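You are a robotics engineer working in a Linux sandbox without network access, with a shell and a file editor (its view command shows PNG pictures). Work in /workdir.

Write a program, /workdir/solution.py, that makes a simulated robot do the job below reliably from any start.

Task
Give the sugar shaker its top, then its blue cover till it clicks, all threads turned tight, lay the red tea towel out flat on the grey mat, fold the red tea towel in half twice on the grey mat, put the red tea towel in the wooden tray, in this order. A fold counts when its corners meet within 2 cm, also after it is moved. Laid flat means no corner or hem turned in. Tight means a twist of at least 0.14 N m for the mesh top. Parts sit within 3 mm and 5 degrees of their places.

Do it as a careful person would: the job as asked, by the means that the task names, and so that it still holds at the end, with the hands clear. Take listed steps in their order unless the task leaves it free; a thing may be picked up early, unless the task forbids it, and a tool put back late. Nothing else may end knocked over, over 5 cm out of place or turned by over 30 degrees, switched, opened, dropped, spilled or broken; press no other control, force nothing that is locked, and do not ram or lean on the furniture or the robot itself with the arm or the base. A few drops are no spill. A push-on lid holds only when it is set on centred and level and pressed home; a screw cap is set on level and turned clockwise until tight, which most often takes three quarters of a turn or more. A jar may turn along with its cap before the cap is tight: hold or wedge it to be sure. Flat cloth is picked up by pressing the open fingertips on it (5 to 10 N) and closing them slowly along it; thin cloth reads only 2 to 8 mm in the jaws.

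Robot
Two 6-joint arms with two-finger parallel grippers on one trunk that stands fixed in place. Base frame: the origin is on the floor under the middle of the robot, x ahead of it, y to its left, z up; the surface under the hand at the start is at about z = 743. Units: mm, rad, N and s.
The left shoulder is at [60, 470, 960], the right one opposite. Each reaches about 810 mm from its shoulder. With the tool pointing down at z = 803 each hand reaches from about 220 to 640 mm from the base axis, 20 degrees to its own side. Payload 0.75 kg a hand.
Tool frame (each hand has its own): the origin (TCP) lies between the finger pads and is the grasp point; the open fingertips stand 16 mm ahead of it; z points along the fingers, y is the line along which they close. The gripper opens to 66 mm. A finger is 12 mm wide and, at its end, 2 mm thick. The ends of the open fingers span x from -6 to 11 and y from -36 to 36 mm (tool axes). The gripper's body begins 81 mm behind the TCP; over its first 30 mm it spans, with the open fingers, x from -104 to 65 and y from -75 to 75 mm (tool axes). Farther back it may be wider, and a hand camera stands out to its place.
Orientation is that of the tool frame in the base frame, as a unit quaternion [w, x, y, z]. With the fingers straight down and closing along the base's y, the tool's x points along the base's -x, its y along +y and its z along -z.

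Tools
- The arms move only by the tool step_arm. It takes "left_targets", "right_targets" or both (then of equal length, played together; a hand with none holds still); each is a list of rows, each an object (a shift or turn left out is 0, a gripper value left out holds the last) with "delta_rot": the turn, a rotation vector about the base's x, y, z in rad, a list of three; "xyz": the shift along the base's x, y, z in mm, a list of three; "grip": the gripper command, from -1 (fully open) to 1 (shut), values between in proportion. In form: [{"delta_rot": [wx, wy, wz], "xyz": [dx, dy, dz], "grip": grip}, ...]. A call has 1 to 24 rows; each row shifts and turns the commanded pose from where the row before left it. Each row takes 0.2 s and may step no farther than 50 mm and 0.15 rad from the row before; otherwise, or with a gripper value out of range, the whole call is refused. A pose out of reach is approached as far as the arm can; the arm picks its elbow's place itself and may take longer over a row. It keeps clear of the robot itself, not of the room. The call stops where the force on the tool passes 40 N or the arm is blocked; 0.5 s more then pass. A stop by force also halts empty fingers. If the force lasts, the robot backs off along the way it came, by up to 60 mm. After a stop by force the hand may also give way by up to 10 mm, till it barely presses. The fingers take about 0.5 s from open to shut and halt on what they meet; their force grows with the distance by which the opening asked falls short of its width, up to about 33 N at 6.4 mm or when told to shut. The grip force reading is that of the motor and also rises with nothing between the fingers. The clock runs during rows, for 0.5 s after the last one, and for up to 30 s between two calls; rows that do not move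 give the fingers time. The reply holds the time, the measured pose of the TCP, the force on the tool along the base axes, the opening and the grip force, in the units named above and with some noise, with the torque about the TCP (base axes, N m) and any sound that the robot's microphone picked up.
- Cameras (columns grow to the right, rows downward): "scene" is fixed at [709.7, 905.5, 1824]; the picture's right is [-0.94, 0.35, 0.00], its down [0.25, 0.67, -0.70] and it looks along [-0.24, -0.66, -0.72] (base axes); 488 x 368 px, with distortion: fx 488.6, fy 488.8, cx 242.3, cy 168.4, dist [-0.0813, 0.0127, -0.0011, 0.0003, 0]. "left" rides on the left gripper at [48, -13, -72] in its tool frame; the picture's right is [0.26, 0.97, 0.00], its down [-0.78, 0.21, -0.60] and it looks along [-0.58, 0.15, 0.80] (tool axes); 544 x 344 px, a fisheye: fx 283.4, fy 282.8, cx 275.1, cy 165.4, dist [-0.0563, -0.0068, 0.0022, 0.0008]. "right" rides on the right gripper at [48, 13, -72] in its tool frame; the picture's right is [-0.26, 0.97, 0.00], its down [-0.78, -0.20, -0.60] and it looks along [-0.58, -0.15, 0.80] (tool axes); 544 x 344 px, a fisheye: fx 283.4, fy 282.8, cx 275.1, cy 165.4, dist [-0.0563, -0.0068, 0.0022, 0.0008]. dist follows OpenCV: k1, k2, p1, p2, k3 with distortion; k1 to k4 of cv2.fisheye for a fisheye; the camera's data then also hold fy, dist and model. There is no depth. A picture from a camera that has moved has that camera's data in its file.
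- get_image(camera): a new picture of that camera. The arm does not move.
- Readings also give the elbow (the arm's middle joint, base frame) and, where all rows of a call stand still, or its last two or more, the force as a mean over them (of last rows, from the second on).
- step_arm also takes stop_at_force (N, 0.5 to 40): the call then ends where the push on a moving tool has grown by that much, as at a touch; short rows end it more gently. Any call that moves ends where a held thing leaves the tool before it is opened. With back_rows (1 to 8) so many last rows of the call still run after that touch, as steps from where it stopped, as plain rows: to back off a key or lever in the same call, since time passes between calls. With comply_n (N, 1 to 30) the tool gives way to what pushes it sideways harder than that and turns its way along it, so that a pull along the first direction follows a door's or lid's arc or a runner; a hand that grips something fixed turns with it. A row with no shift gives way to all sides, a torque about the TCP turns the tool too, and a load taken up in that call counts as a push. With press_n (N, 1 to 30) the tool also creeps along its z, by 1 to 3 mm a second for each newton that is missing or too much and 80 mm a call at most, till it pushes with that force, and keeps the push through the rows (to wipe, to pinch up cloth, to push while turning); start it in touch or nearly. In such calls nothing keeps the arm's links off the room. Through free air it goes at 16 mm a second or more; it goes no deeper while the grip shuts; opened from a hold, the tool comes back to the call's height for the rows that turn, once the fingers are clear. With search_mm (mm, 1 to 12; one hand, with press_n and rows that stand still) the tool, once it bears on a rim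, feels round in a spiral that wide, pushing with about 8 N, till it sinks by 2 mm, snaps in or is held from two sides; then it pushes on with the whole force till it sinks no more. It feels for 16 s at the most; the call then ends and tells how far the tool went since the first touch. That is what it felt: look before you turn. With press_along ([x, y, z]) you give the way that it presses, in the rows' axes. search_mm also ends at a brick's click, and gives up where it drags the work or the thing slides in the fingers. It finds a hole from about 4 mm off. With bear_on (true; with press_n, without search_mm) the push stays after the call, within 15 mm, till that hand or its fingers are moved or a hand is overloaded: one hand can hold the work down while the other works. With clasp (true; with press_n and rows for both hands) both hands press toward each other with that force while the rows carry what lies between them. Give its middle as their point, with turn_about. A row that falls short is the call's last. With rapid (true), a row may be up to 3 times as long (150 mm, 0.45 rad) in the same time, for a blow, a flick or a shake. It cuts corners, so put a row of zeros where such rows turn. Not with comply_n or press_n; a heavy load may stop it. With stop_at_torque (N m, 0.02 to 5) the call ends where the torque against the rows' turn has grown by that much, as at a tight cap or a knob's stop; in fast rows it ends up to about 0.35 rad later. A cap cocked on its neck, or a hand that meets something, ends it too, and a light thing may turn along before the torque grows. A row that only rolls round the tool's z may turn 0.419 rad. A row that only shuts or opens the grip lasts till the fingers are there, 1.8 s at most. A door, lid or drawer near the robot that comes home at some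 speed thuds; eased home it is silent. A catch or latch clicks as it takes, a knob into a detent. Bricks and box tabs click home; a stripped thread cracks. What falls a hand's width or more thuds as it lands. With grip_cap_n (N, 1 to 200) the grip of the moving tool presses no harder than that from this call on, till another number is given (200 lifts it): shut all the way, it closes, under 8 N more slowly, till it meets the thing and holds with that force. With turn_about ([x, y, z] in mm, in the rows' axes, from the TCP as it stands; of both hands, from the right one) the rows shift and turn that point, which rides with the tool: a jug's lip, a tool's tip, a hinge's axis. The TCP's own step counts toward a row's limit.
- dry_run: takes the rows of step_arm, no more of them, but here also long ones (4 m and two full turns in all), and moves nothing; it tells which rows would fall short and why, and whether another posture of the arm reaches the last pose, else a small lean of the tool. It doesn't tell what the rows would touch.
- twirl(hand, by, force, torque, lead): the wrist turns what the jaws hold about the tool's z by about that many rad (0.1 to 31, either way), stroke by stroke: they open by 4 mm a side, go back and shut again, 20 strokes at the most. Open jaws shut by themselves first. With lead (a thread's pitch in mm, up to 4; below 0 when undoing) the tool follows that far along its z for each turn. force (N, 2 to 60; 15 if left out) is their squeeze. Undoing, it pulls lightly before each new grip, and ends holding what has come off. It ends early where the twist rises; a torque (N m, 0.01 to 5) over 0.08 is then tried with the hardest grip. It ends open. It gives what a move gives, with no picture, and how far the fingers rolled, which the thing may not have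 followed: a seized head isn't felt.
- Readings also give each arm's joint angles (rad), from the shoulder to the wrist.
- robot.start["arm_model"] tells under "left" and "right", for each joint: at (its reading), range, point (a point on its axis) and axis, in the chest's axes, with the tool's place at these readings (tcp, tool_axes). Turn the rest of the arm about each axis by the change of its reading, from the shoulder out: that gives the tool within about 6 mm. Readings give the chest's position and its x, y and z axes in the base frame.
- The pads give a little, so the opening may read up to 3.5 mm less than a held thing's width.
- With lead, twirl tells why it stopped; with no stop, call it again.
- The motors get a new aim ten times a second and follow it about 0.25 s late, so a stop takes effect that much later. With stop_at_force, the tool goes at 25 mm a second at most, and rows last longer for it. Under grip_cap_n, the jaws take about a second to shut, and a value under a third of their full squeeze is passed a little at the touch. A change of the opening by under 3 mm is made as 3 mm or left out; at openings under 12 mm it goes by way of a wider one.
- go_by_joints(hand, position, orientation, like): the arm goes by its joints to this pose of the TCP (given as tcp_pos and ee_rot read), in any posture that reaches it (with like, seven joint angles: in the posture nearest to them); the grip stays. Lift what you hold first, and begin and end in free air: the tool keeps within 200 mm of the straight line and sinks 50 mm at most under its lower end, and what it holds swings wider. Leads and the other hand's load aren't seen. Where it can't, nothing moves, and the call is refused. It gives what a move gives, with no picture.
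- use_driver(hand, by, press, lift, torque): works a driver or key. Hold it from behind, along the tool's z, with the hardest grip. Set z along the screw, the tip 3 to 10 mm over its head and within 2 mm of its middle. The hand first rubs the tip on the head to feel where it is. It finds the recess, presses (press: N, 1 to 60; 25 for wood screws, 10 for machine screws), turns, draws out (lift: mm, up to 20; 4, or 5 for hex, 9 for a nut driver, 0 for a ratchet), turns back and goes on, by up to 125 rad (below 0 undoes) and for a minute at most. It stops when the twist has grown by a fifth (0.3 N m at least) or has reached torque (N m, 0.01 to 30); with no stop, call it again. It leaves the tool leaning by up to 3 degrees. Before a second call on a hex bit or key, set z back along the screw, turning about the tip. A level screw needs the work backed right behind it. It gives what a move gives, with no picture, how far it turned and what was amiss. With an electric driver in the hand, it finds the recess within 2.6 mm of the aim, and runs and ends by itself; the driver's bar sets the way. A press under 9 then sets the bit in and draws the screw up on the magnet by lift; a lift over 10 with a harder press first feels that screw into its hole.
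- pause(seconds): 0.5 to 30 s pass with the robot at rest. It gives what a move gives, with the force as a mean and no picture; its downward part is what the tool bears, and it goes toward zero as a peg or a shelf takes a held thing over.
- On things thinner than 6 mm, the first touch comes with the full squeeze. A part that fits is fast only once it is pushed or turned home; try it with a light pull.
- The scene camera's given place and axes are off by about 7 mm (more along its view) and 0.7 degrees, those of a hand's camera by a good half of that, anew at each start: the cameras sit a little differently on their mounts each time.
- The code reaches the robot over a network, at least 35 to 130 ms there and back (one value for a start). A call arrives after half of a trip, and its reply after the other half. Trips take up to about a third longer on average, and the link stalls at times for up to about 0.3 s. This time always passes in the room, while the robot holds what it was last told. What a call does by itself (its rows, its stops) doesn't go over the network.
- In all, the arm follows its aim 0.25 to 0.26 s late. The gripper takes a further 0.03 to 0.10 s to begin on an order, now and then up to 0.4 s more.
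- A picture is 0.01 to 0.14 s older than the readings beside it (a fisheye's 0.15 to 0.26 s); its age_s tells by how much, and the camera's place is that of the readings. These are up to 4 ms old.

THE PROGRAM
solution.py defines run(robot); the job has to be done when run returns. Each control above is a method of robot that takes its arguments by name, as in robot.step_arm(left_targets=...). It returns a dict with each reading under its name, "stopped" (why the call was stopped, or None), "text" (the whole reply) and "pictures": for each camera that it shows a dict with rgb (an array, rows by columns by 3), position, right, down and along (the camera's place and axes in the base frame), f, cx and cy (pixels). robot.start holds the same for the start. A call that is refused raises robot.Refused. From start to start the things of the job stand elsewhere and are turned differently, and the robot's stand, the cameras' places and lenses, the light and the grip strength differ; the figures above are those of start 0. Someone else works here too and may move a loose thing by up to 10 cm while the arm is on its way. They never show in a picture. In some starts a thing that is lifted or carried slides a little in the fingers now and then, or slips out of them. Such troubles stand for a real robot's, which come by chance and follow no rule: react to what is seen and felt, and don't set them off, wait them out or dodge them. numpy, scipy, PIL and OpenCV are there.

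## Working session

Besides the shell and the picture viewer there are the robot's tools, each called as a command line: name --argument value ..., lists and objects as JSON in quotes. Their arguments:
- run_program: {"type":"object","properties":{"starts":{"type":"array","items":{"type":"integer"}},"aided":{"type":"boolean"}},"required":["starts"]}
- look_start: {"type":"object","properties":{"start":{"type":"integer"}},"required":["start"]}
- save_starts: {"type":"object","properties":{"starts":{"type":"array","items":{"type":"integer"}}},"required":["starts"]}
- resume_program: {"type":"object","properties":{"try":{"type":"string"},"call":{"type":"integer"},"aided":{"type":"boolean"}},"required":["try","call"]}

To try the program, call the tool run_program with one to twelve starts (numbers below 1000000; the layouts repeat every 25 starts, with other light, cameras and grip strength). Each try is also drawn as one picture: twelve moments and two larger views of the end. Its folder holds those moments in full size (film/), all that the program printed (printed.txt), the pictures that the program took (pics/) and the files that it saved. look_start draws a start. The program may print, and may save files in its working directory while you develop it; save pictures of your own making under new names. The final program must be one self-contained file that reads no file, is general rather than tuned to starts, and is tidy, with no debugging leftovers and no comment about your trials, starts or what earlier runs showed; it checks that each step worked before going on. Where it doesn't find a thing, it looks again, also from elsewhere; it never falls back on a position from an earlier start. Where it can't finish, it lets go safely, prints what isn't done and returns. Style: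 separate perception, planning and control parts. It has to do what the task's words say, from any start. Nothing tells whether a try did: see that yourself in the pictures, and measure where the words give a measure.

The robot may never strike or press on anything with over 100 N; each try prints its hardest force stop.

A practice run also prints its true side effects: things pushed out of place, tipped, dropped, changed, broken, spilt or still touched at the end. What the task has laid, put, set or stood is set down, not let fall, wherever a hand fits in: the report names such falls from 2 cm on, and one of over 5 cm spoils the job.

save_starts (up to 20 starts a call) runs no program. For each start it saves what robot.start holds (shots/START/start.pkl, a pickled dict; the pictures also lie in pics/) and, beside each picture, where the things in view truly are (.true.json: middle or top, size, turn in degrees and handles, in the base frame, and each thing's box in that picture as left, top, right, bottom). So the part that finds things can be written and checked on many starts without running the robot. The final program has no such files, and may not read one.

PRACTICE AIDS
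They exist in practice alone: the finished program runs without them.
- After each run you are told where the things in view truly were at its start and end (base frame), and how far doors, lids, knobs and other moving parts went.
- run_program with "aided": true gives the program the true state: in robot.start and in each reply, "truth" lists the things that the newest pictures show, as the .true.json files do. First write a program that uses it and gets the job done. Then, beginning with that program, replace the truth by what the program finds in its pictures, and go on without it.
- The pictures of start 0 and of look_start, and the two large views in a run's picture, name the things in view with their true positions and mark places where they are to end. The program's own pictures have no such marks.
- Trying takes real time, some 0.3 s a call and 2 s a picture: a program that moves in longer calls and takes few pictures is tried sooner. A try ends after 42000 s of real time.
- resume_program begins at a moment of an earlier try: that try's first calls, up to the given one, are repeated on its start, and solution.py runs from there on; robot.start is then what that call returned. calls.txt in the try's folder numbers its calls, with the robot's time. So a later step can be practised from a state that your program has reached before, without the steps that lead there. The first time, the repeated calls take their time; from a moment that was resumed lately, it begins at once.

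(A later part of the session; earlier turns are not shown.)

```bash
cd /workdir; wc -l src/*.py; cat src/00_head.py src/10_camera.py src/50_control.py
```

```text
   162 src/00_head.py
   272 src/10_camera.py
   230 src/20_cloth_vision.py
   159 src/30_part_vision.py
   241 src/50_control.py
   108 src/60_setup.py
   429 src/65_shaker.py
    94 src/68_cloth.py
   399 src/70_spread.py
   209 src/74_fold.py
    21 src/90_run.py
  2324 total
"""Assemble the sugar shaker, then spread, fold and put away the red tea towel."""
import collections
import contextlib
import copy
import itertools
import re

import cv2
import numpy as np
from scipy.optimize import least_squares
from scipy.spatial.transform import Rotation

HANDS = ("left", "right")
SIDE = {"left": 1.0, "right": -1.0}
LEFT, UP = np.eye(3)[1:]

# Sizes of the things and heights of the surfaces, in mm.
TABLE_Z = 740.0
MAT_Z = 743.0
MAT_SIZE = np.array([350.0, 480.0])
TABLE_AREA = (220.0, 860.0, -720.0, 700.0)
TOWEL_SIZE = np.array([280.0, 410.0])
PLAID_PERIOD = 39.0
TRAY_SIZE = np.array([280.0, 220.0])
TRAY_FLOOR_Z = 745.0
TRAY_RIM_Z = 765.0

# The hand, in the tool's frame: the point between the fingertips, one finger from its inner face outward,
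# and balls (centre and radius) that enclose the whole.
TIP = np.array([3.0, 0.0, 15.0])
FINGER_HULL = np.array([[-3, -1, 15], [10, -1, 15], [10, 3, 15], [-3, 3, 15], [-10, -1, -60], [22, -1, -55],
                        [24, 14, -25], [28, 26, -45], [30, 29, -70], [-10, -1, -80]], float)
HAND_BALLS = np.array([[0, 25, -5, 28], [0, -25, -5, 28], [0, 35, -45, 38], [0, -35, -45, 38], [0, 45, -95, 48],
                       [0, -45, -95, 48], [-75, 0, -105, 52], [50, 0, -85, 42], [0, 0, -150, 60]], float)


class Failure(Exception):
    """A step could not be finished."""


# ======================================================================================
# Geometry
# ======================================================================================

def turn(vector):
    return cv2.Rodrigues(np.asarray(vector, float))[0]


def turn_vector(matrix):
    return Rotation.from_matrix(matrix).as_rotvec()


def unit(vector):
    vector = np.asarray(vector, float)
    return vector / np.maximum(np.linalg.norm(vector, axis=-1, keepdims=True), 1e-9)


def length(vector):
    return np.linalg.norm(vector, axis=-1)


def heading(vector):
    return float(np.arctan2(vector[1], vector[0]))


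def level_direction(angle):
    return np.array([np.cos(angle), np.sin(angle), 0.0])


def wrap(angle):
    return (angle + np.pi) % (2 * np.pi) - np.pi


def at_height(point, z):
    return np.array([point[0], point[1], z], float)


def frame(position, axes=np.eye(3)):
    pose = np.eye(4)
    pose[:3, :3] = axes
    pose[:3, 3] = position
    return pose


def inverse(pose):
    return frame(-pose[:3, :3].T @ pose[:3, 3], pose[:3, :3].T)


def carry(pose, points):
    return np.asarray(points, float) @ pose[:3, :3].T + pose[:3, 3]


def shifted(pose, shift):
    return frame(pose[:3, 3] + shift, pose[:3, :3])


def blend(start, end, share):
    axes = turn(share * turn_vector(end[:3, :3] @ start[:3, :3].T)) @ start[:3, :3]
    return frame(start[:3, 3] + share * (end[:3, 3] - start[:3, 3]), axes)


def pose_gap(start, end):
    """Distance and angle between two poses."""
    return length(end[:3, 3] - start[:3, 3]), length(turn_vector(end[:3, :3] @ start[:3, :3].T))


def tool_pose(position, azimuth, lean=0.0, roll=0.0):
    """The fingers point down, lean toward the azimuth and close across it."""
    axes = turn(azimuth * UP) @ turn([0, -lean, 0]) @ np.diag([-1.0, 1.0, -1.0]) @ turn(roll * UP)
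    return frame(position, axes)


def tip_pose(tip, axes):
    """The pose with these axes that puts the fingertips at a point."""
    return frame(np.asarray(tip, float) - axes[:3, :3] @ TIP, axes[:3, :3])


def other(hand):
    return HANDS[1 - HANDS.index(hand)]


class Chain:
    """Kinematics of one arm."""

    JOINTS = [0, 1, 3, 4, 5, 6]
    STRAIGHTEST_ELBOW = 0.45

    def __init__(self, model, chest):
        self.home = np.array(model["at"])[self.JOINTS]
        self.points = np.array(model["point"])[self.JOINTS] + chest
        self.axes = unit(np.array(model["axis"])[self.JOINTS])
        self.limits = np.array(model["range"])[self.JOINTS].T
        self.limits[0, 2] = self.STRAIGHTEST_ELBOW
        tool_axes = Rotation.from_matrix(np.array(model["tool_axes"]).T).as_matrix()
        self.tool = frame(np.array(model["tcp"]) + chest, tool_axes)
        self.shoulder = self.points[1]

    def links(self, joints):
        """The tool's pose and, for each joint, its axis and a point on it."""
        pose, axes, points = np.eye(4), [], []
        for axis, point, angle in zip(self.axes, self.points, joints - self.home):
            axes.append(pose[:3, :3] @ axis)
            points.append(carry(pose, point))
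            rotation = turn(axis * angle)
            pose = pose @ frame(point - rotation @ point, rotation)
        return pose @ self.tool, np.array(axes), np.array(points)

    def pose(self, joints):
        return self.links(joints)[0]

    def solve(self, goal, joints):
        """Joint angles near the given ones that reach the goal, and the miss in mm."""
        for _ in range(40):
            pose, axes, points = self.links(joints)
            error = np.r_[goal[:3, 3] - pose[:3, 3], 200 * turn_vector(goal[:3, :3] @ pose[:3, :3].T)]
            if length(error) < 0.05:
                break
            jacobian = np.hstack([np.cross(axes, pose[:3, 3] - points), 200 * axes])
            step = np.linalg.solve(jacobian @ jacobian.T + 25 * np.eye(6), jacobian @ error)
            joints = np.clip(joints + step * min(1.0, 0.4 / np.abs(step).max()), *self.limits)
        return joints, length(error)


# ======================================================================================
# Perception: cameras and pictures
# ======================================================================================

class Camera:
    """One picture together with the lens and the place it was taken from."""

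    def __init__(self, picture):
        self.rgb = np.asarray(picture["rgb"], np.float32)
        axes = np.array([picture["right"], picture["down"], picture["along"]]).T
        self.pose = frame(picture["position"], Rotation.from_matrix(axes).as_matrix())
        self.focal = np.array([picture["f"], picture.get("fy", picture["f"])])
        self.centre = np.array([picture["cx"], picture["cy"]])
        self.dist = np.array(picture.get("dist", np.zeros(5)), float)
        self.fisheye = picture.get("model") == "fisheye"
        self.clear = np.ones(self.rgb.shape[:2], np.float32)

    @property
    def position(self):
        return self.pose[:3, 3]

    def placed(self, pose):
        camera = copy.copy(self)
        camera.pose = pose
        return camera

    def project(self, points):
        local, k = (np.asarray(points, float) - self.position) @ self.pose[:3, :3], self.dist
        if self.fisheye:
            radius = np.hypot(local[..., 0], local[..., 1]) + 1e-9
            angle = np.arctan2(radius, local[..., 2])
            square = np.minimum(angle * angle, 2.6)
            gain = 1 + square * (k[0] + square * (k[1] + square * (k[2] + square * k[3])))
            xy = local[..., :2] * (angle * gain / radius)[..., None]
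        else:
            xy = local[..., :2] / np.maximum(local[..., 2:], 1.0)
            x, y = xy[..., 0], xy[..., 1]
            square = np.minimum(x * x + y * y, 2.0)
            gain = 1 + square * (k[0] + square * (k[1] + square * k[4]))
            xy = xy * gain[..., None] + np.stack([2 * k[2] * x * y + k[3] * (square + 2 * x * x),
                                                  k[2] * (square + 2 * y * y) + 2 * k[3] * x * y], -1)
        return xy * self.focal + self.centre

    def sees(self, pixels):
        """Whether these pixels lie in the picture and are not hidden by the robot."""
        return sample(self.clear, pixels) > 0.99

    def mask(self, points):
        """Marks what the hull of these points hides."""
        pixels = np.clip(self.project(points), -3000, 3000).astype(np.int32)
        self.clear = cv2.fillPoly(self.clear.copy(), [cv2.convexHull(pixels)], 0.0)

    def mask_fingers(self, tool, opening):
        """Marks the lens's dark rim and the fingers of the tool that carries this camera."""
        self.clear = cv2.circle(np.zeros_like(self.clear), tuple(self.centre.astype(int).tolist()),
                                int(0.95 * self.focal[0]), 1.0, -1)
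        edges = np.vstack([np.linspace(a, b, 5) for a, b in itertools.combinations(FINGER_HULL, 2)])
        for side in (1, -1):
            self.mask(carry(tool, (edges + [0, opening / 2, 0]) * [1, side, 1]))

    def mask_balls(self, centres, radii):
        for centre, radius in zip(centres, radii):
            sight = unit(centre - self.position)
            if sight @ self.pose[:3, 2] > 0.2:
                across = radius * unit(np.cross(sight, [0.01, 0.02, 1.0]))
                self.mask([centre + turn(sight * angle) @ across for angle in np.arange(0, 6.2, 0.52)])


def disc(radius):
    return cv2.getStructuringElement(cv2.MORPH_ELLIPSE, (2 * int(radius) + 1,) * 2)


def sample(image, pixels):
    """Interpolated values of an image at pixels of any array shape; 0 outside of it."""
    pixels = np.asarray(pixels, np.float32)
    flat = np.clip(pixels.reshape(-1, 2), -9, 9999)
    padded = np.vstack([flat, np.zeros((-len(flat) % 512 or (0 if len(flat) else 512), 2), np.float32)])
    values = cv2.remap(image, padded.reshape(-1, 512, 2), None, cv2.INTER_LINEAR)
    return values.reshape(len(padded), -1)[:len(flat)].reshape(pixels.shape[:-1] + image.shape[2:])


class Grid:
    """A level raster over the table: rows run along x, columns along y."""

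    def __init__(self, area, step):
        self.origin, self.step = np.array([area[0], area[2]]), step
        self.xy = np.stack(np.meshgrid(np.arange(area[0], area[1], step), np.arange(area[2], area[3], step),
                                       indexing="ij"), -1)

    def cell(self, points):
        """Column and row of points."""
        return ((np.asarray(points)[..., :2] - self.origin) / self.step)[..., ::-1]

    def place(self, cells):
        return np.asarray(cells, float)[..., ::-1] * self.step + self.origin

    def view(self, camera, z):
        """The picture as seen from above on the plane at height z, and where it is valid."""
        pixels = camera.project(np.dstack([self.xy, np.full(self.xy.shape[:2], z)]))
        return sample(camera.rgb, pixels), camera.sees(pixels)


def table_white(camera):
    """The colour in which this picture shows the bare table."""
    colours, valid = Grid(TABLE_AREA, 8.0).view(camera, TABLE_Z)
    colours = colours[valid]
    if len(colours) < 20:
        return np.full(3, 200.0)
    level = colours.min(1)
    return np.maximum(np.median(colours[level >= np.percentile(level, 80)], axis=0), 30.0)


def peak_offsets(scores):
    """For each row, the interpolated index of its highest score, and that score."""
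    rows = np.arange(len(scores))
    best = np.clip(scores.argmax(1), 1, scores.shape[1] - 2)
    before, peak, after = scores[rows, best - 1], scores[rows, best], scores[rows, best + 1]
    return best + np.clip(0.5 * (before - after) / np.minimum(before - 2 * peak + after, -1e-6), -0.5, 0.5), peak


def picture_normals(camera, points, tangents, outward):
    """Pixels of outline points and the outline's outward normals in the picture."""
    pixels = camera.project(points)
    along = camera.project(points + tangents) - pixels
    normals = unit(np.stack([-along[:, 1], along[:, 0]], 1))
    return pixels, normals * np.sign(np.sum((camera.project(points + outward) - pixels) * normals, 1))[:, None]


# ======================================================================================
# Perception: the mat, and calibration on its edges
# ======================================================================================

def best_rectangle(grid, inside, outside, size, rim, angles):
    """The rectangle that best covers one score map and is rimmed by another: x, y, angle, score."""
    reach = int((np.hypot(*size) / 2 + rim) / grid.step) + 1
    local = np.mgrid[-reach:reach + 1, -reach:reach + 1].transpose(1, 2, 0) * grid.step
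    best = (0.0, 0.0, 0.0, -np.inf)
    for angle in angles:
        beyond = (np.abs(local @ turn(angle * UP)[:2, :2]) - size / 2).max(2)
        score = 0.0
        for values, kernel in ((inside, beyond < 0), (outside, (beyond > 0) & (beyond < rim))):
            score = score + cv2.filter2D(values.astype(np.float32), -1, (kernel / kernel.sum()).astype(np.float32),
                                         borderType=cv2.BORDER_CONSTANT) / 2
        cell = np.unravel_index(score.argmax(), score.shape)
        if score[cell] > best[3]:
            best = (*grid.xy[cell], angle, score[cell])
    return best


def find_mat(cameras):
    """Rough x, y and angle of the mat, or None."""
    grid = Grid(TABLE_AREA, 5.0)
    grey_blue, bright = np.zeros((2,) + grid.xy.shape[:2])
    for camera in cameras:
        colours, valid = grid.view(camera, MAT_Z)
        colours = colours / table_white(camera)
        level = colours.mean(2)
        grey_blue += valid & (level > 0.22) & (level < 0.72) & (colours[..., 2] > 1.04 * colours[..., 0])
        bright += valid & (level > 0.72) & (colours[..., 2] > 0.85 * colours[..., 0])
    contrast = np.clip(grey_blue - bright, -1, 1)
    *mat, score = best_rectangle(grid, contrast, -contrast, MAT_SIZE, 20.0, np.radians(np.arange(-30, 31, 3)))
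    return np.array(mat) if score > 0.4 else None


def mat_frame(mat):
    return frame(at_height(mat, MAT_Z), turn(mat[2] * UP))


def mat_edges(camera, mat, reach):
    """Points on the mat's edge in its own frame, where the picture shows them, and the normals there."""
    points, outward = [], []
    for axis, sign in itertools.product((0, 1), (-1, 1)):
        for place in np.arange(8 - MAT_SIZE[1 - axis] / 2, MAT_SIZE[1 - axis] / 2 - 7, 12.0):
            outward.append(sign * np.eye(3)[axis])
            points.append(outward[-1] * MAT_SIZE[axis] / 2 + place * np.eye(3)[1 - axis])
    points, outward, pose = np.array(points), np.array(outward), mat_frame(mat)
    side_shows = np.sum((carry(inverse(pose), camera.position) - points) * outward, 1) > 0
    points[side_shows, 2] = TABLE_Z - MAT_Z
    outward = outward @ pose[:3, :3].T
    pixels, normals = picture_normals(camera, carry(pose, points), np.cross(outward, UP), outward)
    steps = np.arange(-reach - 4, reach + 4.1, 0.5)
    probes = pixels[:, None] + normals[:, None] * steps[:, None]
    colours = sample(cv2.GaussianBlur(camera.rgb, (0, 0), 0.7), probes) + 1.0
    grey, blueness, seen = colours.mean(2), colours[..., 2] / colours[..., 0], camera.sees(probes)
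    inner, outer = np.s_[:, :-16], np.s_[:, 16:]
    likely = (seen[inner] & seen[outer] & (grey[inner] > 0.25 * grey[outer]) & (grey[outer] > 1.25 * grey[inner])
              & (blueness[inner] > 1.04 * blueness[outer]) & (blueness[outer] > 0.7 * blueness[inner]))
< truncated lines 364-383 >
...arange(-reach - 1, reach + 1.1, 0.5)
    grey = sample(cv2.GaussianBlur(camera.rgb.mean(2), (0, 0), 0.7), pixels[:, None] + normals[:, None] * steps[:, None])
    index, rise = peak_offsets((grey[:, 4:] - grey[:, :-4]) * (grey[:, :-4] < 1.2 * grey.min() + 40))
    found = rise > 10
    return points[found], (pixels + normals * (0.5 * index - reach)[:, None])[found], normals[found]


class Calibration:
    """Offsets of the joint readings, errors of the camera mounts, and the place of the mat."""

    JOINT_SPREAD = np.array([0.02, 0.02, 0.02, 0.04, 0.03, 0.06])
    HAND_SPREAD = np.array([4.0, 4.0, 4.0, 0.006, 0.006, 0.006])
    SCENE_SPREAD = np.array([8.0, 8.0, 12.0, 0.012, 0.012, 0.012])
    MAT_SPREAD = np.array([30.0, 30.0, 0.1])

    def __init__(self, chains, seats):
        self.chains, self.seats = chains, seats
        self.offsets = {hand: np.zeros(6) for hand in HANDS}
        self.mounts = {name: np.zeros(6) for name in HANDS + ("scene",)}
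        self.mat = None

    def correction(self, hand, joints):
        """Takes poses that the readings give at these joint angles to the true ones."""
        chain = self.chains[hand]
        return chain.pose(joints + self.offsets[hand]) @ inverse(chain.pose(joints))

    def mount(self, name):
        return frame(self.mounts[name][:3], turn(self.mounts[name][3:]))

    def seat(self, hand):
        """The true pose of a hand's camera in its tool frame."""
        return self.seats[hand] @ self.mount(hand)

    def corrected(self, name, camera, joints):
        pose = camera.pose @ self.mount(name)
        return camera.placed(pose if name == "scene" else self.correction(name, joints) @ pose)

    def fit(self, shots):
        """Adjusts everything to (name, camera, joints) shots; gives each one's count of agreeing mat points."""
        blocks = [self.offsets[hand] for hand in HANDS] + list(self.mounts.values()) + [self.mat]
        spread = np.concatenate([self.JOINT_SPREAD] * 2 + [self.HAND_SPREAD] * 2 + [self.SCENE_SPREAD, self.MAT_SPREAD])
        expected = np.r_[np.zeros(30), self.mat]
        scaled = (np.concatenate(blocks) - expected) / spread
        by_hand = [(name, camera) for name, camera, _ in shots if name in HANDS]

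        def misses(values):
            for block, part in zip(blocks, np.split(expected + values * spread, np.arange(6, 31, 6))):
                block[:] = part
            to_mat = inverse(mat_frame(self.mat))
            cameras = [self.corrected(*shot) for shot in shots]
            cameras = [camera.placed(to_mat @ camera.pose) for camera in cameras]
            cameras += [camera.placed(self.seat(hand)) for hand, camera in by_hand]
            return [np.sum((camera.project(points) - pixels) * normals, 1)
                    for camera, (points, pixels, normals) in zip(cameras, edges)]

        for reach in (30, 14, 8, 4, 3):
            edges = [mat_edges(self.corrected(*shot), self.mat, reach) for shot in shots]
            if reach < 30:
                edges += [finger_edges(camera.placed(self.seat(hand)), hand, reach) for hand, camera in by_hand]
            scale = max(reach / 8, 0.4)
            scaled = least_squares(lambda values: np.r_[np.concatenate(misses(values)) / scale, values], scaled,
                                   loss="soft_l1" if reach > 5 else "cauchy", max_nfev=6).x
            agreeing = [int(np.sum(np.abs(miss) < 1.0)) for miss in misses(scaled)]
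        return agreeing[:len(shots)]


# ======================================================================================
# Control
# ======================================================================================

OPEN, SHUT = -1.0, 1.0
FULL_OPENING = 66.0
ROW_TIME = 0.2
PRESS_LEAD = 10.0


def grip_for(opening):
    return float(np.clip(1 - 2 * opening / FULL_OPENING, OPEN, SHUT))


def read_pose(reply, hand):
    w, x, y, z = reply[hand + "_ee_rot"]
    return frame(reply[hand + "_tcp_pos"], Rotation.from_quat([x, y, z, w]).as_matrix())


class Arm:
    """One arm: its true pose, and commands that make up for its joints' friction and sag."""

    def __init__(self, hand, calibration):
        self.hand, self.calibration, self.chain = hand, calibration, calibration.chains[hand]
        self.lead = np.zeros(6)
        self.joints = None
        self.hold = None

    def read(self, reply):
        self.joints = np.array(reply[self.hand + "_joint angles"])[Chain.JOINTS]
        self.reading = read_pose(reply, self.hand)
        self.opening = reply[self.hand + "_grip_width"]
        self.squeeze = reply[self.hand + "_grasp_force"]
        self.moment = np.array(reply[self.hand + "_moment"])

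    @property
    def pose(self):
        return self.calibration.correction(self.hand, self.joints) @ self.reading

    @property
    def position(self):
        return self.pose[:3, 3]

    @property
    def tip(self):
        return carry(self.pose, TIP)

    def balls(self):
        """Centres and radii of balls that together enclose the arm."""
        joints = self.chain.links(self.joints + self.calibration.offsets[self.hand])[2]
        links = np.vstack([np.linspace(joints[1], joints[2], 7), np.linspace(joints[2], joints[4], 7)])
        return (np.vstack([links, carry(self.pose, HAND_BALLS[:, :3])]),
                np.r_[np.full(7, 65.0), np.full(7, 50.0), HAND_BALLS[:, 3]])

    def bearing(self, point):
        """The direction from this arm's shoulder to a point."""
        return heading(np.asarray(point)[:2] - self.chain.shoulder[:2])

    def distance(self, point):
        return length(np.asarray(point)[:2] - self.chain.shoulder[:2])

    def joints_for(self, goal):
        """Joint angles for a pose in the usual posture, and the miss in mm."""
        waist = self.chain.home[0] + self.chain.axes[0, 2] * wrap(self.bearing(goal[:3, 3])
                                                                  - self.bearing(self.chain.points[4]))
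        return self.chain.solve(goal, np.array([waist, 0.4, 1.5, 0.0, 1.1, 0.0]))

    def reaches(self, goal):
        joints, miss = self.joints_for(goal)
        return miss < 0.5 and joints[1] < 1.14 and joints[2] > 0.6 and abs(joints[5]) < 2.9

    def leaned(self, tip, axes):
        """The pose with the fingertips at a point, leaned outward from these axes as far as the reach asks."""
        hinge = np.cross(level_direction(self.bearing(tip)), UP)
        for lean in np.arange(0.0, 1.7, 0.05):
            pose = tip_pose(tip, turn(hinge * lean) @ axes[:3, :3])
            if self.reaches(pose):
                return pose
        raise Failure(f"a place is out of the {self.hand} arm's reach")

    def friction_and_sag(self, joints):
        radius = self.distance(self.chain.links(joints)[2][4])
        return (np.array([0.0025, 0.008 + 2.3e-5 * radius, 0.007, 0.0015, 0.003, 0.002]),
                np.array([0.0, 0.004 - 3.7e-5 * radius, -0.005, 0.0, 0.0, 0.0]))

    def rebase(self, push):
        """Notes that the robot has set its commanded pose this far beyond the measured one."""
        command = self.chain.solve(shifted(self.chain.pose(self.joints), push), self.joints)[0]
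        self.lead = command - self.joints - self.friction_and_sag(self.joints)[1]

    def rows(self, poses):
        """The shifts and turns, one for each pose, that take the tool through these true poses."""
        offsets = self.calibration.offsets[self.hand]
        joints, lead = self.joints, self.lead
        aim = self.chain.pose(joints + lead + self.friction_and_sag(joints)[1])
        steps = []
        for pose in poses:
            wanted = self.chain.solve(pose, joints + offsets)[0] - offsets
            friction, sag = self.friction_and_sag(wanted)
            lead = np.clip(lead + (wanted - joints) * np.maximum(friction / 0.002, 1.0), -friction, friction)
            command = self.chain.pose(wanted + lead + sag)
            steps.append(np.r_[command[:3, 3] - aim[:3, 3], turn_vector(command[:3, :3] @ aim[:3, :3].T)])
            joints, aim = wanted, command
        self.plan = (self.joints, joints, lead)
        return np.array(steps)

    def review(self):
        """Updates the joints' lead after the planned rows have run."""
        before, wanted, lead = self.plan
        friction = self.friction_and_sag(wanted)[0]
        moved = self.joints - before
        sliding = (np.abs(moved) > 0.004) & (moved * lead > 0)
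        self.lead = np.where(sliding, np.sign(lead) * friction,
                             np.clip(lead + wanted - self.joints, -friction, friction))


class Rig:
    """Both arms and the cameras, in true base coordinates."""

    def __init__(self, robot):
        self.robot, start = robot, robot.start
        chest = np.array(start["chest position"])
        chains = {hand: Chain(start["arm_model"][hand], chest) for hand in HANDS}
        seats = {hand: inverse(read_pose(start, hand)) @ Camera(start["pictures"][hand]).pose for hand in HANDS}
        self.calibration = Calibration(chains, seats)
        self.arms = {hand: Arm(hand, self.calibration) for hand in HANDS}
        self.steady = True
        self.clicked = False
        self.note(start)

    def call(self, control, **arguments):
        try:
            return getattr(self.robot, control)(**arguments)
        except self.robot.Refused as refusal:
            raise Failure(f"the robot refused a call: {refusal}") from refusal

    def note(self, reply):
        self.clicked |= any(line.startswith("heard") and ("snap" in line or "click" in line)
                            for line in reply.get("text", "").splitlines())
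        for arm in self.arms.values():
            arm.read(reply)
        return reply

    def pause(self, seconds=0.5):
        self.steady = True
        return self.note(self.call("pause", seconds=seconds))

    def shot(self, name):
        """An uncorrected picture with the joint angles that go with it."""
        if not self.steady:
            self.pause()
        camera = Camera(self.call("get_image", camera=name)["pictures"][name])
        if name == "scene":
            return name, camera, None
        camera.mask_fingers(camera.pose @ inverse(self.calibration.seat(name)), self.arms[name].opening)
        return name, camera, self.arms[name].joints

    def look(self, name, hide_arms=True):
        camera = self.calibration.corrected(*self.shot(name))
        for hand in HANDS:
            if hide_arms and hand != name:
                camera.mask_balls(*self.arms[hand].balls())
        return camera

    def send(self, rows, **options):
        """Plays rows (lists of dicts by hand) in as many calls as needed; ends at a stop."""
        count = len(next(iter(rows.values())))
        self.steady = False
        for first in range(0, count, 24):
            targets = {hand + "_targets": part[first:first + 24] for hand, part in rows.items()}
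            reply = self.note(self.call("step_arm", **targets, **options))
            if reply["stopped"]:
                break
        for arm in (self.arms[hand] for hand in rows):
            if reply["stopped"]:
                arm.rebase(np.zeros(3))
            elif "press_n" in options:
                arm.rebase(PRESS_LEAD * unit(options.get("press_along", arm.reading[:3, 2])))
        return reply

    def move(self, goals, speed=200.0, grip=None, rest=0, **options):
        """Moves hands in straight lines to a pose each, or through equally long lists of poses."""
        routes = {hand: [self.arms[hand].pose] + (goal if isinstance(goal, list) else [goal])
                  for hand, goal in goals.items()}
        poses = {hand: [] for hand in routes}
        for leg in range(1, len(next(iter(routes.values())))):
            gaps = np.array([pose_gap(route[leg - 1], route[leg]) for route in routes.values()]).max(0)
            count = max(1, int(np.ceil(max(gaps[0] / (speed * ROW_TIME), gaps[1] / min(0.13, speed / 600)) - 0.1)))
            for hand, route in routes.items():
                poses[hand] += [blend(route[leg - 1], route[leg], (k + 1) / count) for k in range(count)]
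        steps = {hand: self.arms[hand].rows(part) for hand, part in poses.items()}
        sizes = np.max([np.maximum(length(part[:, :3]) / 49.0, length(part[:, 3:]) / 0.147)
                        for part in steps.values()], axis=0)
        rows = {hand: [] for hand in steps}
        for hand, part in steps.items():
            for step, pieces in zip(part, np.maximum(np.ceil(sizes), 1).astype(int)):
                rows[hand] += [{"xyz": (step[:3] / pieces).tolist(), "delta_rot": (step[3:] / pieces).tolist()}] * pieces
            rows[hand] += [{"xyz": [0.0, 0.0, 0.0]}] * rest
            if grip is not None:
                rows[hand] = [dict(row, grip=grip) for row in rows[hand]]
        reply = self.send(rows, **options)
        for hand in routes:
            if not reply["stopped"] and "press_n" not in options:
                self.arms[hand].review()
        self.steady = rest >= 2 and not reply["stopped"]
        return reply

    def settle(self, goals, tolerance=1.5, speed=200.0, grip=None):
        """Moves hands to poses and corrects what is left of the way; gives the largest miss in mm."""
        for attempt in range(4):
            self.move(goals, speed=speed if attempt == 0 else 50.0, grip=grip, rest=2)
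            gaps = {hand: pose_gap(self.arms[hand].pose, goal[-1] if isinstance(goal, list) else goal)
                    for hand, goal in goals.items()}
            misses = {hand: max(gap[0], 100 * gap[1]) for hand, gap in gaps.items()}
            goals = {hand: goal[-1] if isinstance(goal, list) else goal
                     for hand, goal in goals.items() if misses[hand] > tolerance}
            if not goals:
                break
        return max(misses.values())

    def roll(self, hand, angle, step=0.4, **options):
        """Turns a tool about its own axis; positive is clockwise as the hand sees it."""
        count = max(1, int(np.ceil(abs(angle) / step)))
        row = {"delta_rot": (self.arms[hand].reading[:3, 2] * angle / count).tolist()}
        return self.send({hand: [row] * count}, **options)

    def untangle(self, hand, pose):
        """Takes an arm in free air to a pose by its joints, which restores the usual posture."""
        arm = self.arms[hand]
        x, y, z, w = Rotation.from_matrix(pose[:3, :3]).as_quat()
        like = np.insert(arm.joints_for(pose)[0], 2, 0.0)
        self.note(self.call("go_by_joints", hand=hand, position=pose[:3, 3].tolist(), orientation=[w, x, y, z],
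                            like=like.tolist()))
        self.steady = False
        arm.rebase(np.zeros(3))

    def hold_still(self, hands, grips, **options):
        """Rows without a shift, one for each grip value (None keeps the grip)."""
        rows = [{"xyz": [0.0, 0.0, 0.0]} if grip is None else {"grip": grip} for grip in grips]
        return self.send({hand: rows for hand in hands}, **options)
```

```bash
cd /workdir; cat src/30_part_vision.py src/60_setup.py
```

```text
# ======================================================================================
# Perception: the shaker's parts
# ======================================================================================

# A rim of a round part has a radius, a height, a weight in a fit, and a slope by which it stands out from what rises
# above it, which decides how much of its far side shows. A stretch of wall has a radius, two heights and a weight.
# The level is that of the part's foot over the table; blueness and brightness are ranges for its upper face.
Part = collections.namedtuple("Part", "name height level grip_depth blueness brightness rims walls")
CAN = Part("shaker can", 82.0, 0.0, 26.0, (-0.2, 0.2), (-0.45, 9.0),
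           [(22.8, 82.0, 3.0, 99.0), (24.0, 72.0, 1.5, 0.1), (27.0, 69.3, 1.5, 0.0), (27.0, 0.5, 0.7, -0.2)],
           [(24.0, 73.0, 80.0, 4.0), (27.0, 56.0, 67.0, 3.0), (27.0, 40.0, 55.0, 3.0), (27.0, 15.0, 38.0, 3.0)])
TOP = Part("mesh top", 21.0, 0.0, 18.5, (-0.22, 0.22), (-1.6, -0.15),
           [(23.2, 21.0, 2.0, 99.0), (28.0, 0.0, 1.5, 0.0), (28.0, 12.5, 1.0, 0.5), (24.4, 20.0, 1.0, 1.2),
            (24.4, 13.0, 1.0, 0.0)], [(28.0, 1.0, 11.5, 2.0), (24.4, 14.0, 19.5, 1.0)])
COVER = Part("blue cover", 13.0, 0.0, 10.5, (0.22, 9.0), (-9.0, 9.0),
             [(27.5, 12.5, 2.0, 99.0), (28.0, 0.0, 1.5, 0.0)], [(28.0, 1.0, 11.5, 2.0)])
TOP_ON_CAN = TOP._replace(level=72.5, grip_depth=21.0)
COVER_ON_TOP = COVER._replace(level=85.0, grip_depth=22.0)
GOOD_FIT = 0.43

# The covered shaker as it shows from the side, about the middle of its cover.
COVER_SIDE = COVER._replace(rims=[(27.5, 6.0, 2.0, 99.0), (27.5, 6.0, 1.0, 0.0), (28.0, -6.5, 2.0, 0.0)],
                            walls=[(28.0, -5.5, 5.0, 2.0)])
BODY_SIDE = CAN._replace(rims=[(28.0, -19.0, 1.0, 0.0), (27.0, -91.0, 1.0, -99.0), (27.0, -91.0, 1.0, 0.0)],
                         walls=[(27.0, low, low + 15, 2.0) for low in (-88.0, -72.0, -56.0, -40.0)])


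class PartView:
    """How well the outline of a part, put at trial places, agrees with the edges in one picture."""

    ARCS = 16

    def __init__(self, camera, part):
        self.camera, self.part = camera, part
        logs = np.log(camera.rgb + 20.0)
        logs -= np.median(logs[logs.min(2) >= np.percentile(logs.min(2), 90)], axis=0)
        self.blueness, self.brightness = cv2.GaussianBlur(logs[..., 2] - logs[..., 0], (0, 0), 0.5), logs.mean(2)
        self.shade = self.blueness if part.blueness[0] > 0 else self.brightness
        self.slopes = {}

    def slope(self, blur):
        blur = round(blur, 1)
        if blur not in self.slopes:
            self.slopes[blur] = blur * np.dstack(np.gradient(cv2.GaussianBlur(self.shade, (0, 0), blur))[::-1])
        return self.slopes[blur]

    def rim_arcs(self, feet, density):
        """For each foot, short arcs of the rims as seen from it, and the weights of those that face the camera."""
        rims = np.repeat(np.array(self.part.rims), self.ARCS, 0)[:, :, None]
        angles = np.tile(np.linspace(0, 2 * np.pi, self.ARCS * density, endpoint=False), len(self.part.rims))
        outward = np.stack([np.cos(angles), np.sin(angles), 0 * angles], 1).reshape(-1, density, 3)
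        arcs = rims[:, 0, None] * outward + rims[:, 1, None] * UP
        sight = (self.camera.position - feet)[:, None] - arcs.mean(1)
        shows = np.sum(sight * outward.mean(1), -1) > -rims[:, 3, 0] * sight[..., 2] + 8.0
        return np.broadcast_to(arcs, (len(feet),) + arcs.shape), shows * rims[:, 2, 0]

    def wall_lines(self, feet, density):
        """The same for the walls' outlines."""
        walls = np.repeat(np.array(self.part.walls), 2, 0)
        sight = (self.camera.position - feet)[:, None, :2]
        share = walls[:, 0] / length(sight)
        angles = np.arctan2(sight[..., 1], sight[..., 0]) + np.arccos(np.minimum(share, 1)) * np.resize([1, -1], len(walls))
        lines = (walls[:, :1] * np.stack([np.cos(angles), np.sin(angles), 0 * angles], -1))[:, :, None]
        steepness = (self.camera.position - feet)[:, 2:] - walls[:, 2]
        return (lines + np.linspace(walls[:, 1], walls[:, 2], density).T[..., None] * UP,
                (share < 0.8) * walls[:, 3] / np.hypot(1, steepness / length(sight)))

    def agreement(self, places, blur_mm, density):
        """Edge strength and weight of the outline in view, for rows of x, y, z and, optionally, two tilts."""
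        camera, feet = self.camera, places[:, :3]
        model, weight = (np.concatenate(pair, 1) for pair in zip(self.rim_arcs(feet, density), self.wall_lines(feet, density)))
        if places.shape[1] > 3:
            model = model + np.cross(np.pad(places[:, 3:], ((0, 0), (0, 1)))[:, None, None], model)
        pixels = camera.project(feet[:, None, None] + model)
        weight = weight * camera.sees(pixels).all(-1)
        along = unit(np.gradient(pixels, axis=2))
        distance = np.median(length(camera.position - feet - self.part.height * UP))
        slope = sample(self.slope(max(0.8, blur_mm * camera.focal[0] / distance)), pixels)
        edge = np.abs(np.mean(slope[..., 0] * along[..., 1] - slope[..., 1] * along[..., 0], -1))
        strength = (edge / (length(slope).mean(-1) + 0.003)) ** 4 * np.minimum(edge / 0.1, 1.0) ** 0.25
        return np.sum(strength * weight, 1), weight.sum(1)

    def face(self, feet):
        """For each foot: whether the part's upper face is in view, has its hue, and has its usual brightness."""
        spots = np.array([[0, 0, 0], [13, 0, 0], [-13, 0, 0], [0, 13, 0], [0, -13, 0]]) + self.part.height * UP
        pixels = self.camera.project(feet[:, None] + spots)
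        tests = [self.camera.sees(pixels).sum(1) >= 4]
        for image, (low, high) in ((self.blueness, self.part.blueness), (self.brightness, self.part.brightness)):
            value = np.median(sample(image, pixels), axis=1)
            tests.append(tests[-1] & (value > low) & (value < high))
        return np.array(tests)


def part_scores(views, places, blur_mm, density):
    strength, weight = np.sum([view.agreement(places, blur_mm, density) for view in views], axis=0)
    return strength / np.maximum(weight, 1.2 * PartView.ARCS * views[0].part.rims[0][2])


def spot_part(cameras, part, area):
    """The likeliest places of the part's foot in an area, the best first."""
    views, grid = [PartView(camera, part) for camera in cameras], Grid(area, 3.0)
    places = np.dstack([grid.xy, np.full(grid.xy.shape[:2], TABLE_Z + 1 + part.level)]).reshape(-1, 3)
    _, likely, usual = np.any([view.face(places) for view in views], axis=0)
    scores = np.zeros(len(places), np.float32)
    for batch in np.array_split(np.flatnonzero(likely), 1 + likely.sum() // 4000) if likely.any() else []:
        scores[batch] = part_scores(views, places[batch], 1.5, 2)
    scores = (scores + 0.06 * usual).reshape(grid.xy.shape[:2])
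    peaks = np.flatnonzero((scores == cv2.dilate(scores, disc(6))) & (scores > 0))
    return places[peaks[np.argsort(-scores.flat[peaks])]]


def fit_part(cameras, part, guess, spread):
    """The part's frame near a guess at its foot, and its score; the spread is of x, y, z and, if given, two tilts."""
    views = [PartView(camera, part) for camera in cameras]
    spread = np.array(spread, float)
    guess = place = np.r_[guess, np.zeros(len(spread) - 3)]
    steps = np.array([1.0, 1.0, 1.0, 0.03, 0.03])[:len(spread)]
    reaches = [np.arange(-int(2.5 * size / step), int(2.5 * size / step) + 1) * step
               for size, step in zip(spread, (1.5, 1.5, 3.0, 1.0, 1.0))]
    moves = np.array(list(itertools.product(*reaches)))
    near = np.array(list(itertools.product((0, -1, 1), repeat=len(spread)))) * steps
    for moves, blur in [(moves, 1.0)] + [(near * size, max(0.7 * size, 0.3)) for size in np.repeat([1.0, 0.5, 0.2], 4)]:
        places = place + moves
        scores = part_scores(views, places, blur, 5)
        place = places[np.argmax(scores - 0.005 * np.sum(((places - guess) / spread) ** 2, 1))]
    score = part_scores(views, place[None], 0.6, 5)[0]
    return frame(place[:3], turn(np.pad(place[3:], (0, 6 - len(place))))), score


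def match_parts(cameras, parts, target):
    """Which of the parts shows best near a target: the part, its foot and whether all pictures show it; or None."""
    area, matches = np.repeat(target[:2], 2) + [-170, 170, -200, 200], []
    for part in parts:
        views = [PartView(camera, part) for camera in cameras]
        for place in spot_part(cameras, part, area)[:4]:
            pose, score = fit_part(cameras, part, place, (3, 3, 2))
            in_view, hue, usual = np.mean([view.face(pose[None, :3, 3])[:, 0] for view in views], axis=0)
            if hue > 0 and score + 0.08 * (usual - 0.4) > GOOD_FIT:
                matches.append((score + 0.1 * (in_view + usual), part, pose[:3, 3], in_view == 1))
    return max(matches, key=lambda match: match[0])[1:] if matches else None


def spot_fallen_shaker(cameras):
    """The middle of the cover of the shaker that lies on its side, and the heading from its foot to there; or None."""
    grid, z = Grid(TABLE_AREA, 3.0), TABLE_Z + 29
    blue = np.zeros(grid.xy.shape[:2], np.float32)
    for camera in cameras:
        colours, valid = grid.view(camera, z + 12)
        blue += valid & (colours[..., 2] > 1.8 * colours[..., 0] + 20)
    blue, fits = cv2.GaussianBlur(blue, (0, 0), 6), []
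    for angle in np.radians(np.arange(0, 360, 8)) if blue.max() > 0.1 else []:
        lying = frame(at_height(grid.xy.reshape(-1, 2)[blue.argmax()], z), turn(angle * UP) @ turn(np.pi / 2 * LEFT))
        local = [camera.placed(inverse(lying) @ camera.pose) for camera in cameras]
        cover, score = fit_part(local, COVER_SIDE, np.zeros(3), (0.5, 4, 5))
        score += fit_part(local, BODY_SIDE, cover[:3, 3], (0.5, 1.5, 1))[1]
        fits.append((score / 2, carry(lying, cover[:3, 3]), angle))
    best = max(fits, key=lambda fit: fit[0], default=[0.0])
    return best[1:] if best[0] > GOOD_FIT else None

# ======================================================================================
# Planning: getting ready
# ======================================================================================

TRAVEL_Z = 960.0


def rest_pose(hand):
    return tool_pose([340.0, SIDE[hand] * 600.0, 1020.0], SIDE[hand] * 0.3)


def viewing_pose(rig, hand, eye, target, azimuth):
    """The tool pose that puts its camera at the eye, aimed at the target, with the fingers toward the azimuth."""
    along = unit(np.asarray(target, float) - eye)
    right = unit(np.cross(level_direction(azimuth), along))
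    camera = frame(eye, np.array([right, np.cross(along, right), along]).T)
    return camera @ inverse(rig.calibration.seats[hand])


def facing(hand, tip, lean, inward=np.pi / 2):
    """A pose in which the hand points from its own side toward the other hand's."""
    return tip_pose(tip, tool_pose(np.zeros(3), -SIDE[hand] * inward, lean))


def nearest_hand(rig, point):
    return min(HANDS, key=lambda hand: rig.arms[hand].distance(point))


def overlooking(rig, hand, target, height, swing=0.0, ahead=0.3):
    """A pose for a picture of a place on the table; the camera aims past it by a share of its height."""
    arm = rig.arms[hand]
    azimuth = arm.bearing(target) + swing
    target = at_height(target, MAT_Z)
    for setback in (0.35, 0.6, 0.9, 1.3):
        eye = target + height * (UP - setback * level_direction(azimuth))
        pose = viewing_pose(rig, hand, eye, target + ahead * height * level_direction(azimuth), azimuth)
        if arm.reaches(pose):
            break
    return pose


def look_down(rig, targets, height, swing=0.0, ahead=0.3):
    """Pictures from above of one place for each hand; an arm whose wrist has flipped over is put right first."""
    retire(rig, [hand for hand in targets if abs(rig.arms[hand].joints[3]) > 2.3])
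    rig.move({hand: overlooking(rig, hand, target, height, swing, ahead) for hand, target in targets.items()},
             grip=OPEN, rest=3)
    return [rig.look(hand) for hand in targets]


def look_twice(rig, hand, target, height):
    """Two pictures of one place that make up for what the fingers hide."""
    return [look_down(rig, {hand: target}, height, swing, ahead)[0] for swing, ahead in ((-0.4, 0.1), (0.4, 0.4))]


def rise(rig, hands, z=TRAVEL_Z - 40):
    """Lifts hands to a height, drawing them back where the reach asks, and unwinds their wrists."""
    lifts = {}
    for hand in hands:
        arm = rig.arms[hand]
        lift = shifted(arm.pose, UP * max(z - arm.position[2], 0))
        while arm.chain.solve(lift, arm.joints)[1] > 0.5 and arm.distance(lift[:3, 3]) > 500:
            lift = shifted(lift, -15 * level_direction(arm.bearing(lift[:3, 3])))
        lifts[hand] = lift
    if any(pose_gap(lifts[hand], rig.arms[hand].pose)[0] > 5 for hand in hands):
        rig.move(lifts, speed=200.0)
    for hand in hands:
        if abs(rig.arms[hand].joints[5]) > 1.6 and abs(rig.arms[hand].joints[3]) < 0.8:
            rig.roll(hand, -rig.arms[hand].joints[5])


def retire(rig, hands):
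    """Lifts hands and takes them out to their sides, in the usual posture."""
    hands = [hand for hand in hands if pose_gap(rig.arms[hand].pose, rest_pose(hand))[0] > 25]
    if hands:
        rise(rig, hands)
        rig.move({hand: rest_pose(hand) for hand in hands}, speed=240.0)
    for hand in hands:
        if abs(rig.arms[hand].joints[3]) > 1.5 or pose_gap(rig.arms[hand].pose, rest_pose(hand))[1] > 0.3:
            rig.untangle(hand, rest_pose(hand))


def calibrate(rig):
    """Finds the mat and calibrates the arms and cameras on it."""
    calibration = rig.calibration
    retire(rig, HANDS)
    shots = [rig.shot("scene")]
    calibration.mat = find_mat([shots[0][1]])
    if calibration.mat is None:
        rig.move({hand: tool_pose([330.0, SIDE[hand] * 260.0, 1080.0], -SIDE[hand] * 1.1) for hand in HANDS}, rest=2)
        calibration.mat = find_mat([rig.shot(hand)[1] for hand in HANDS])
    if calibration.mat is None:
        raise Failure("the grey mat was not found")
    centre = at_height(calibration.mat, MAT_Z)
    stations = [(0, 330, 330, 0.0), (-170, 290, 250, 0.5), (-220, 170, 330, 0.0), (-150, 170, 210, -0.5),
                (-70, 210, 320, -0.6), (-40, 240, 200, 0.0), (20, 300, 250, 0.4)]
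    for x, y, z, twist in stations:
        goals = {}
        for hand in HANDS:
            eye = centre + [x, SIDE[hand] * (y + 20), z]
            target = centre + [0.2 * x, 0.2 * SIDE[hand] * y, 0]
            goals[hand] = viewing_pose(rig, hand, eye, target, heading(target - eye) + SIDE[hand] * twist)
        rig.move(goals, speed=240.0, rest=3)
        shots += [rig.shot(hand) for hand in HANDS]
    agreeing = np.array(calibration.fit(shots))
    if min(np.median(agreeing[1::2]), np.median(agreeing[2::2])) < 20:
        raise Failure("the hand cameras could not be calibrated on the mat")
```

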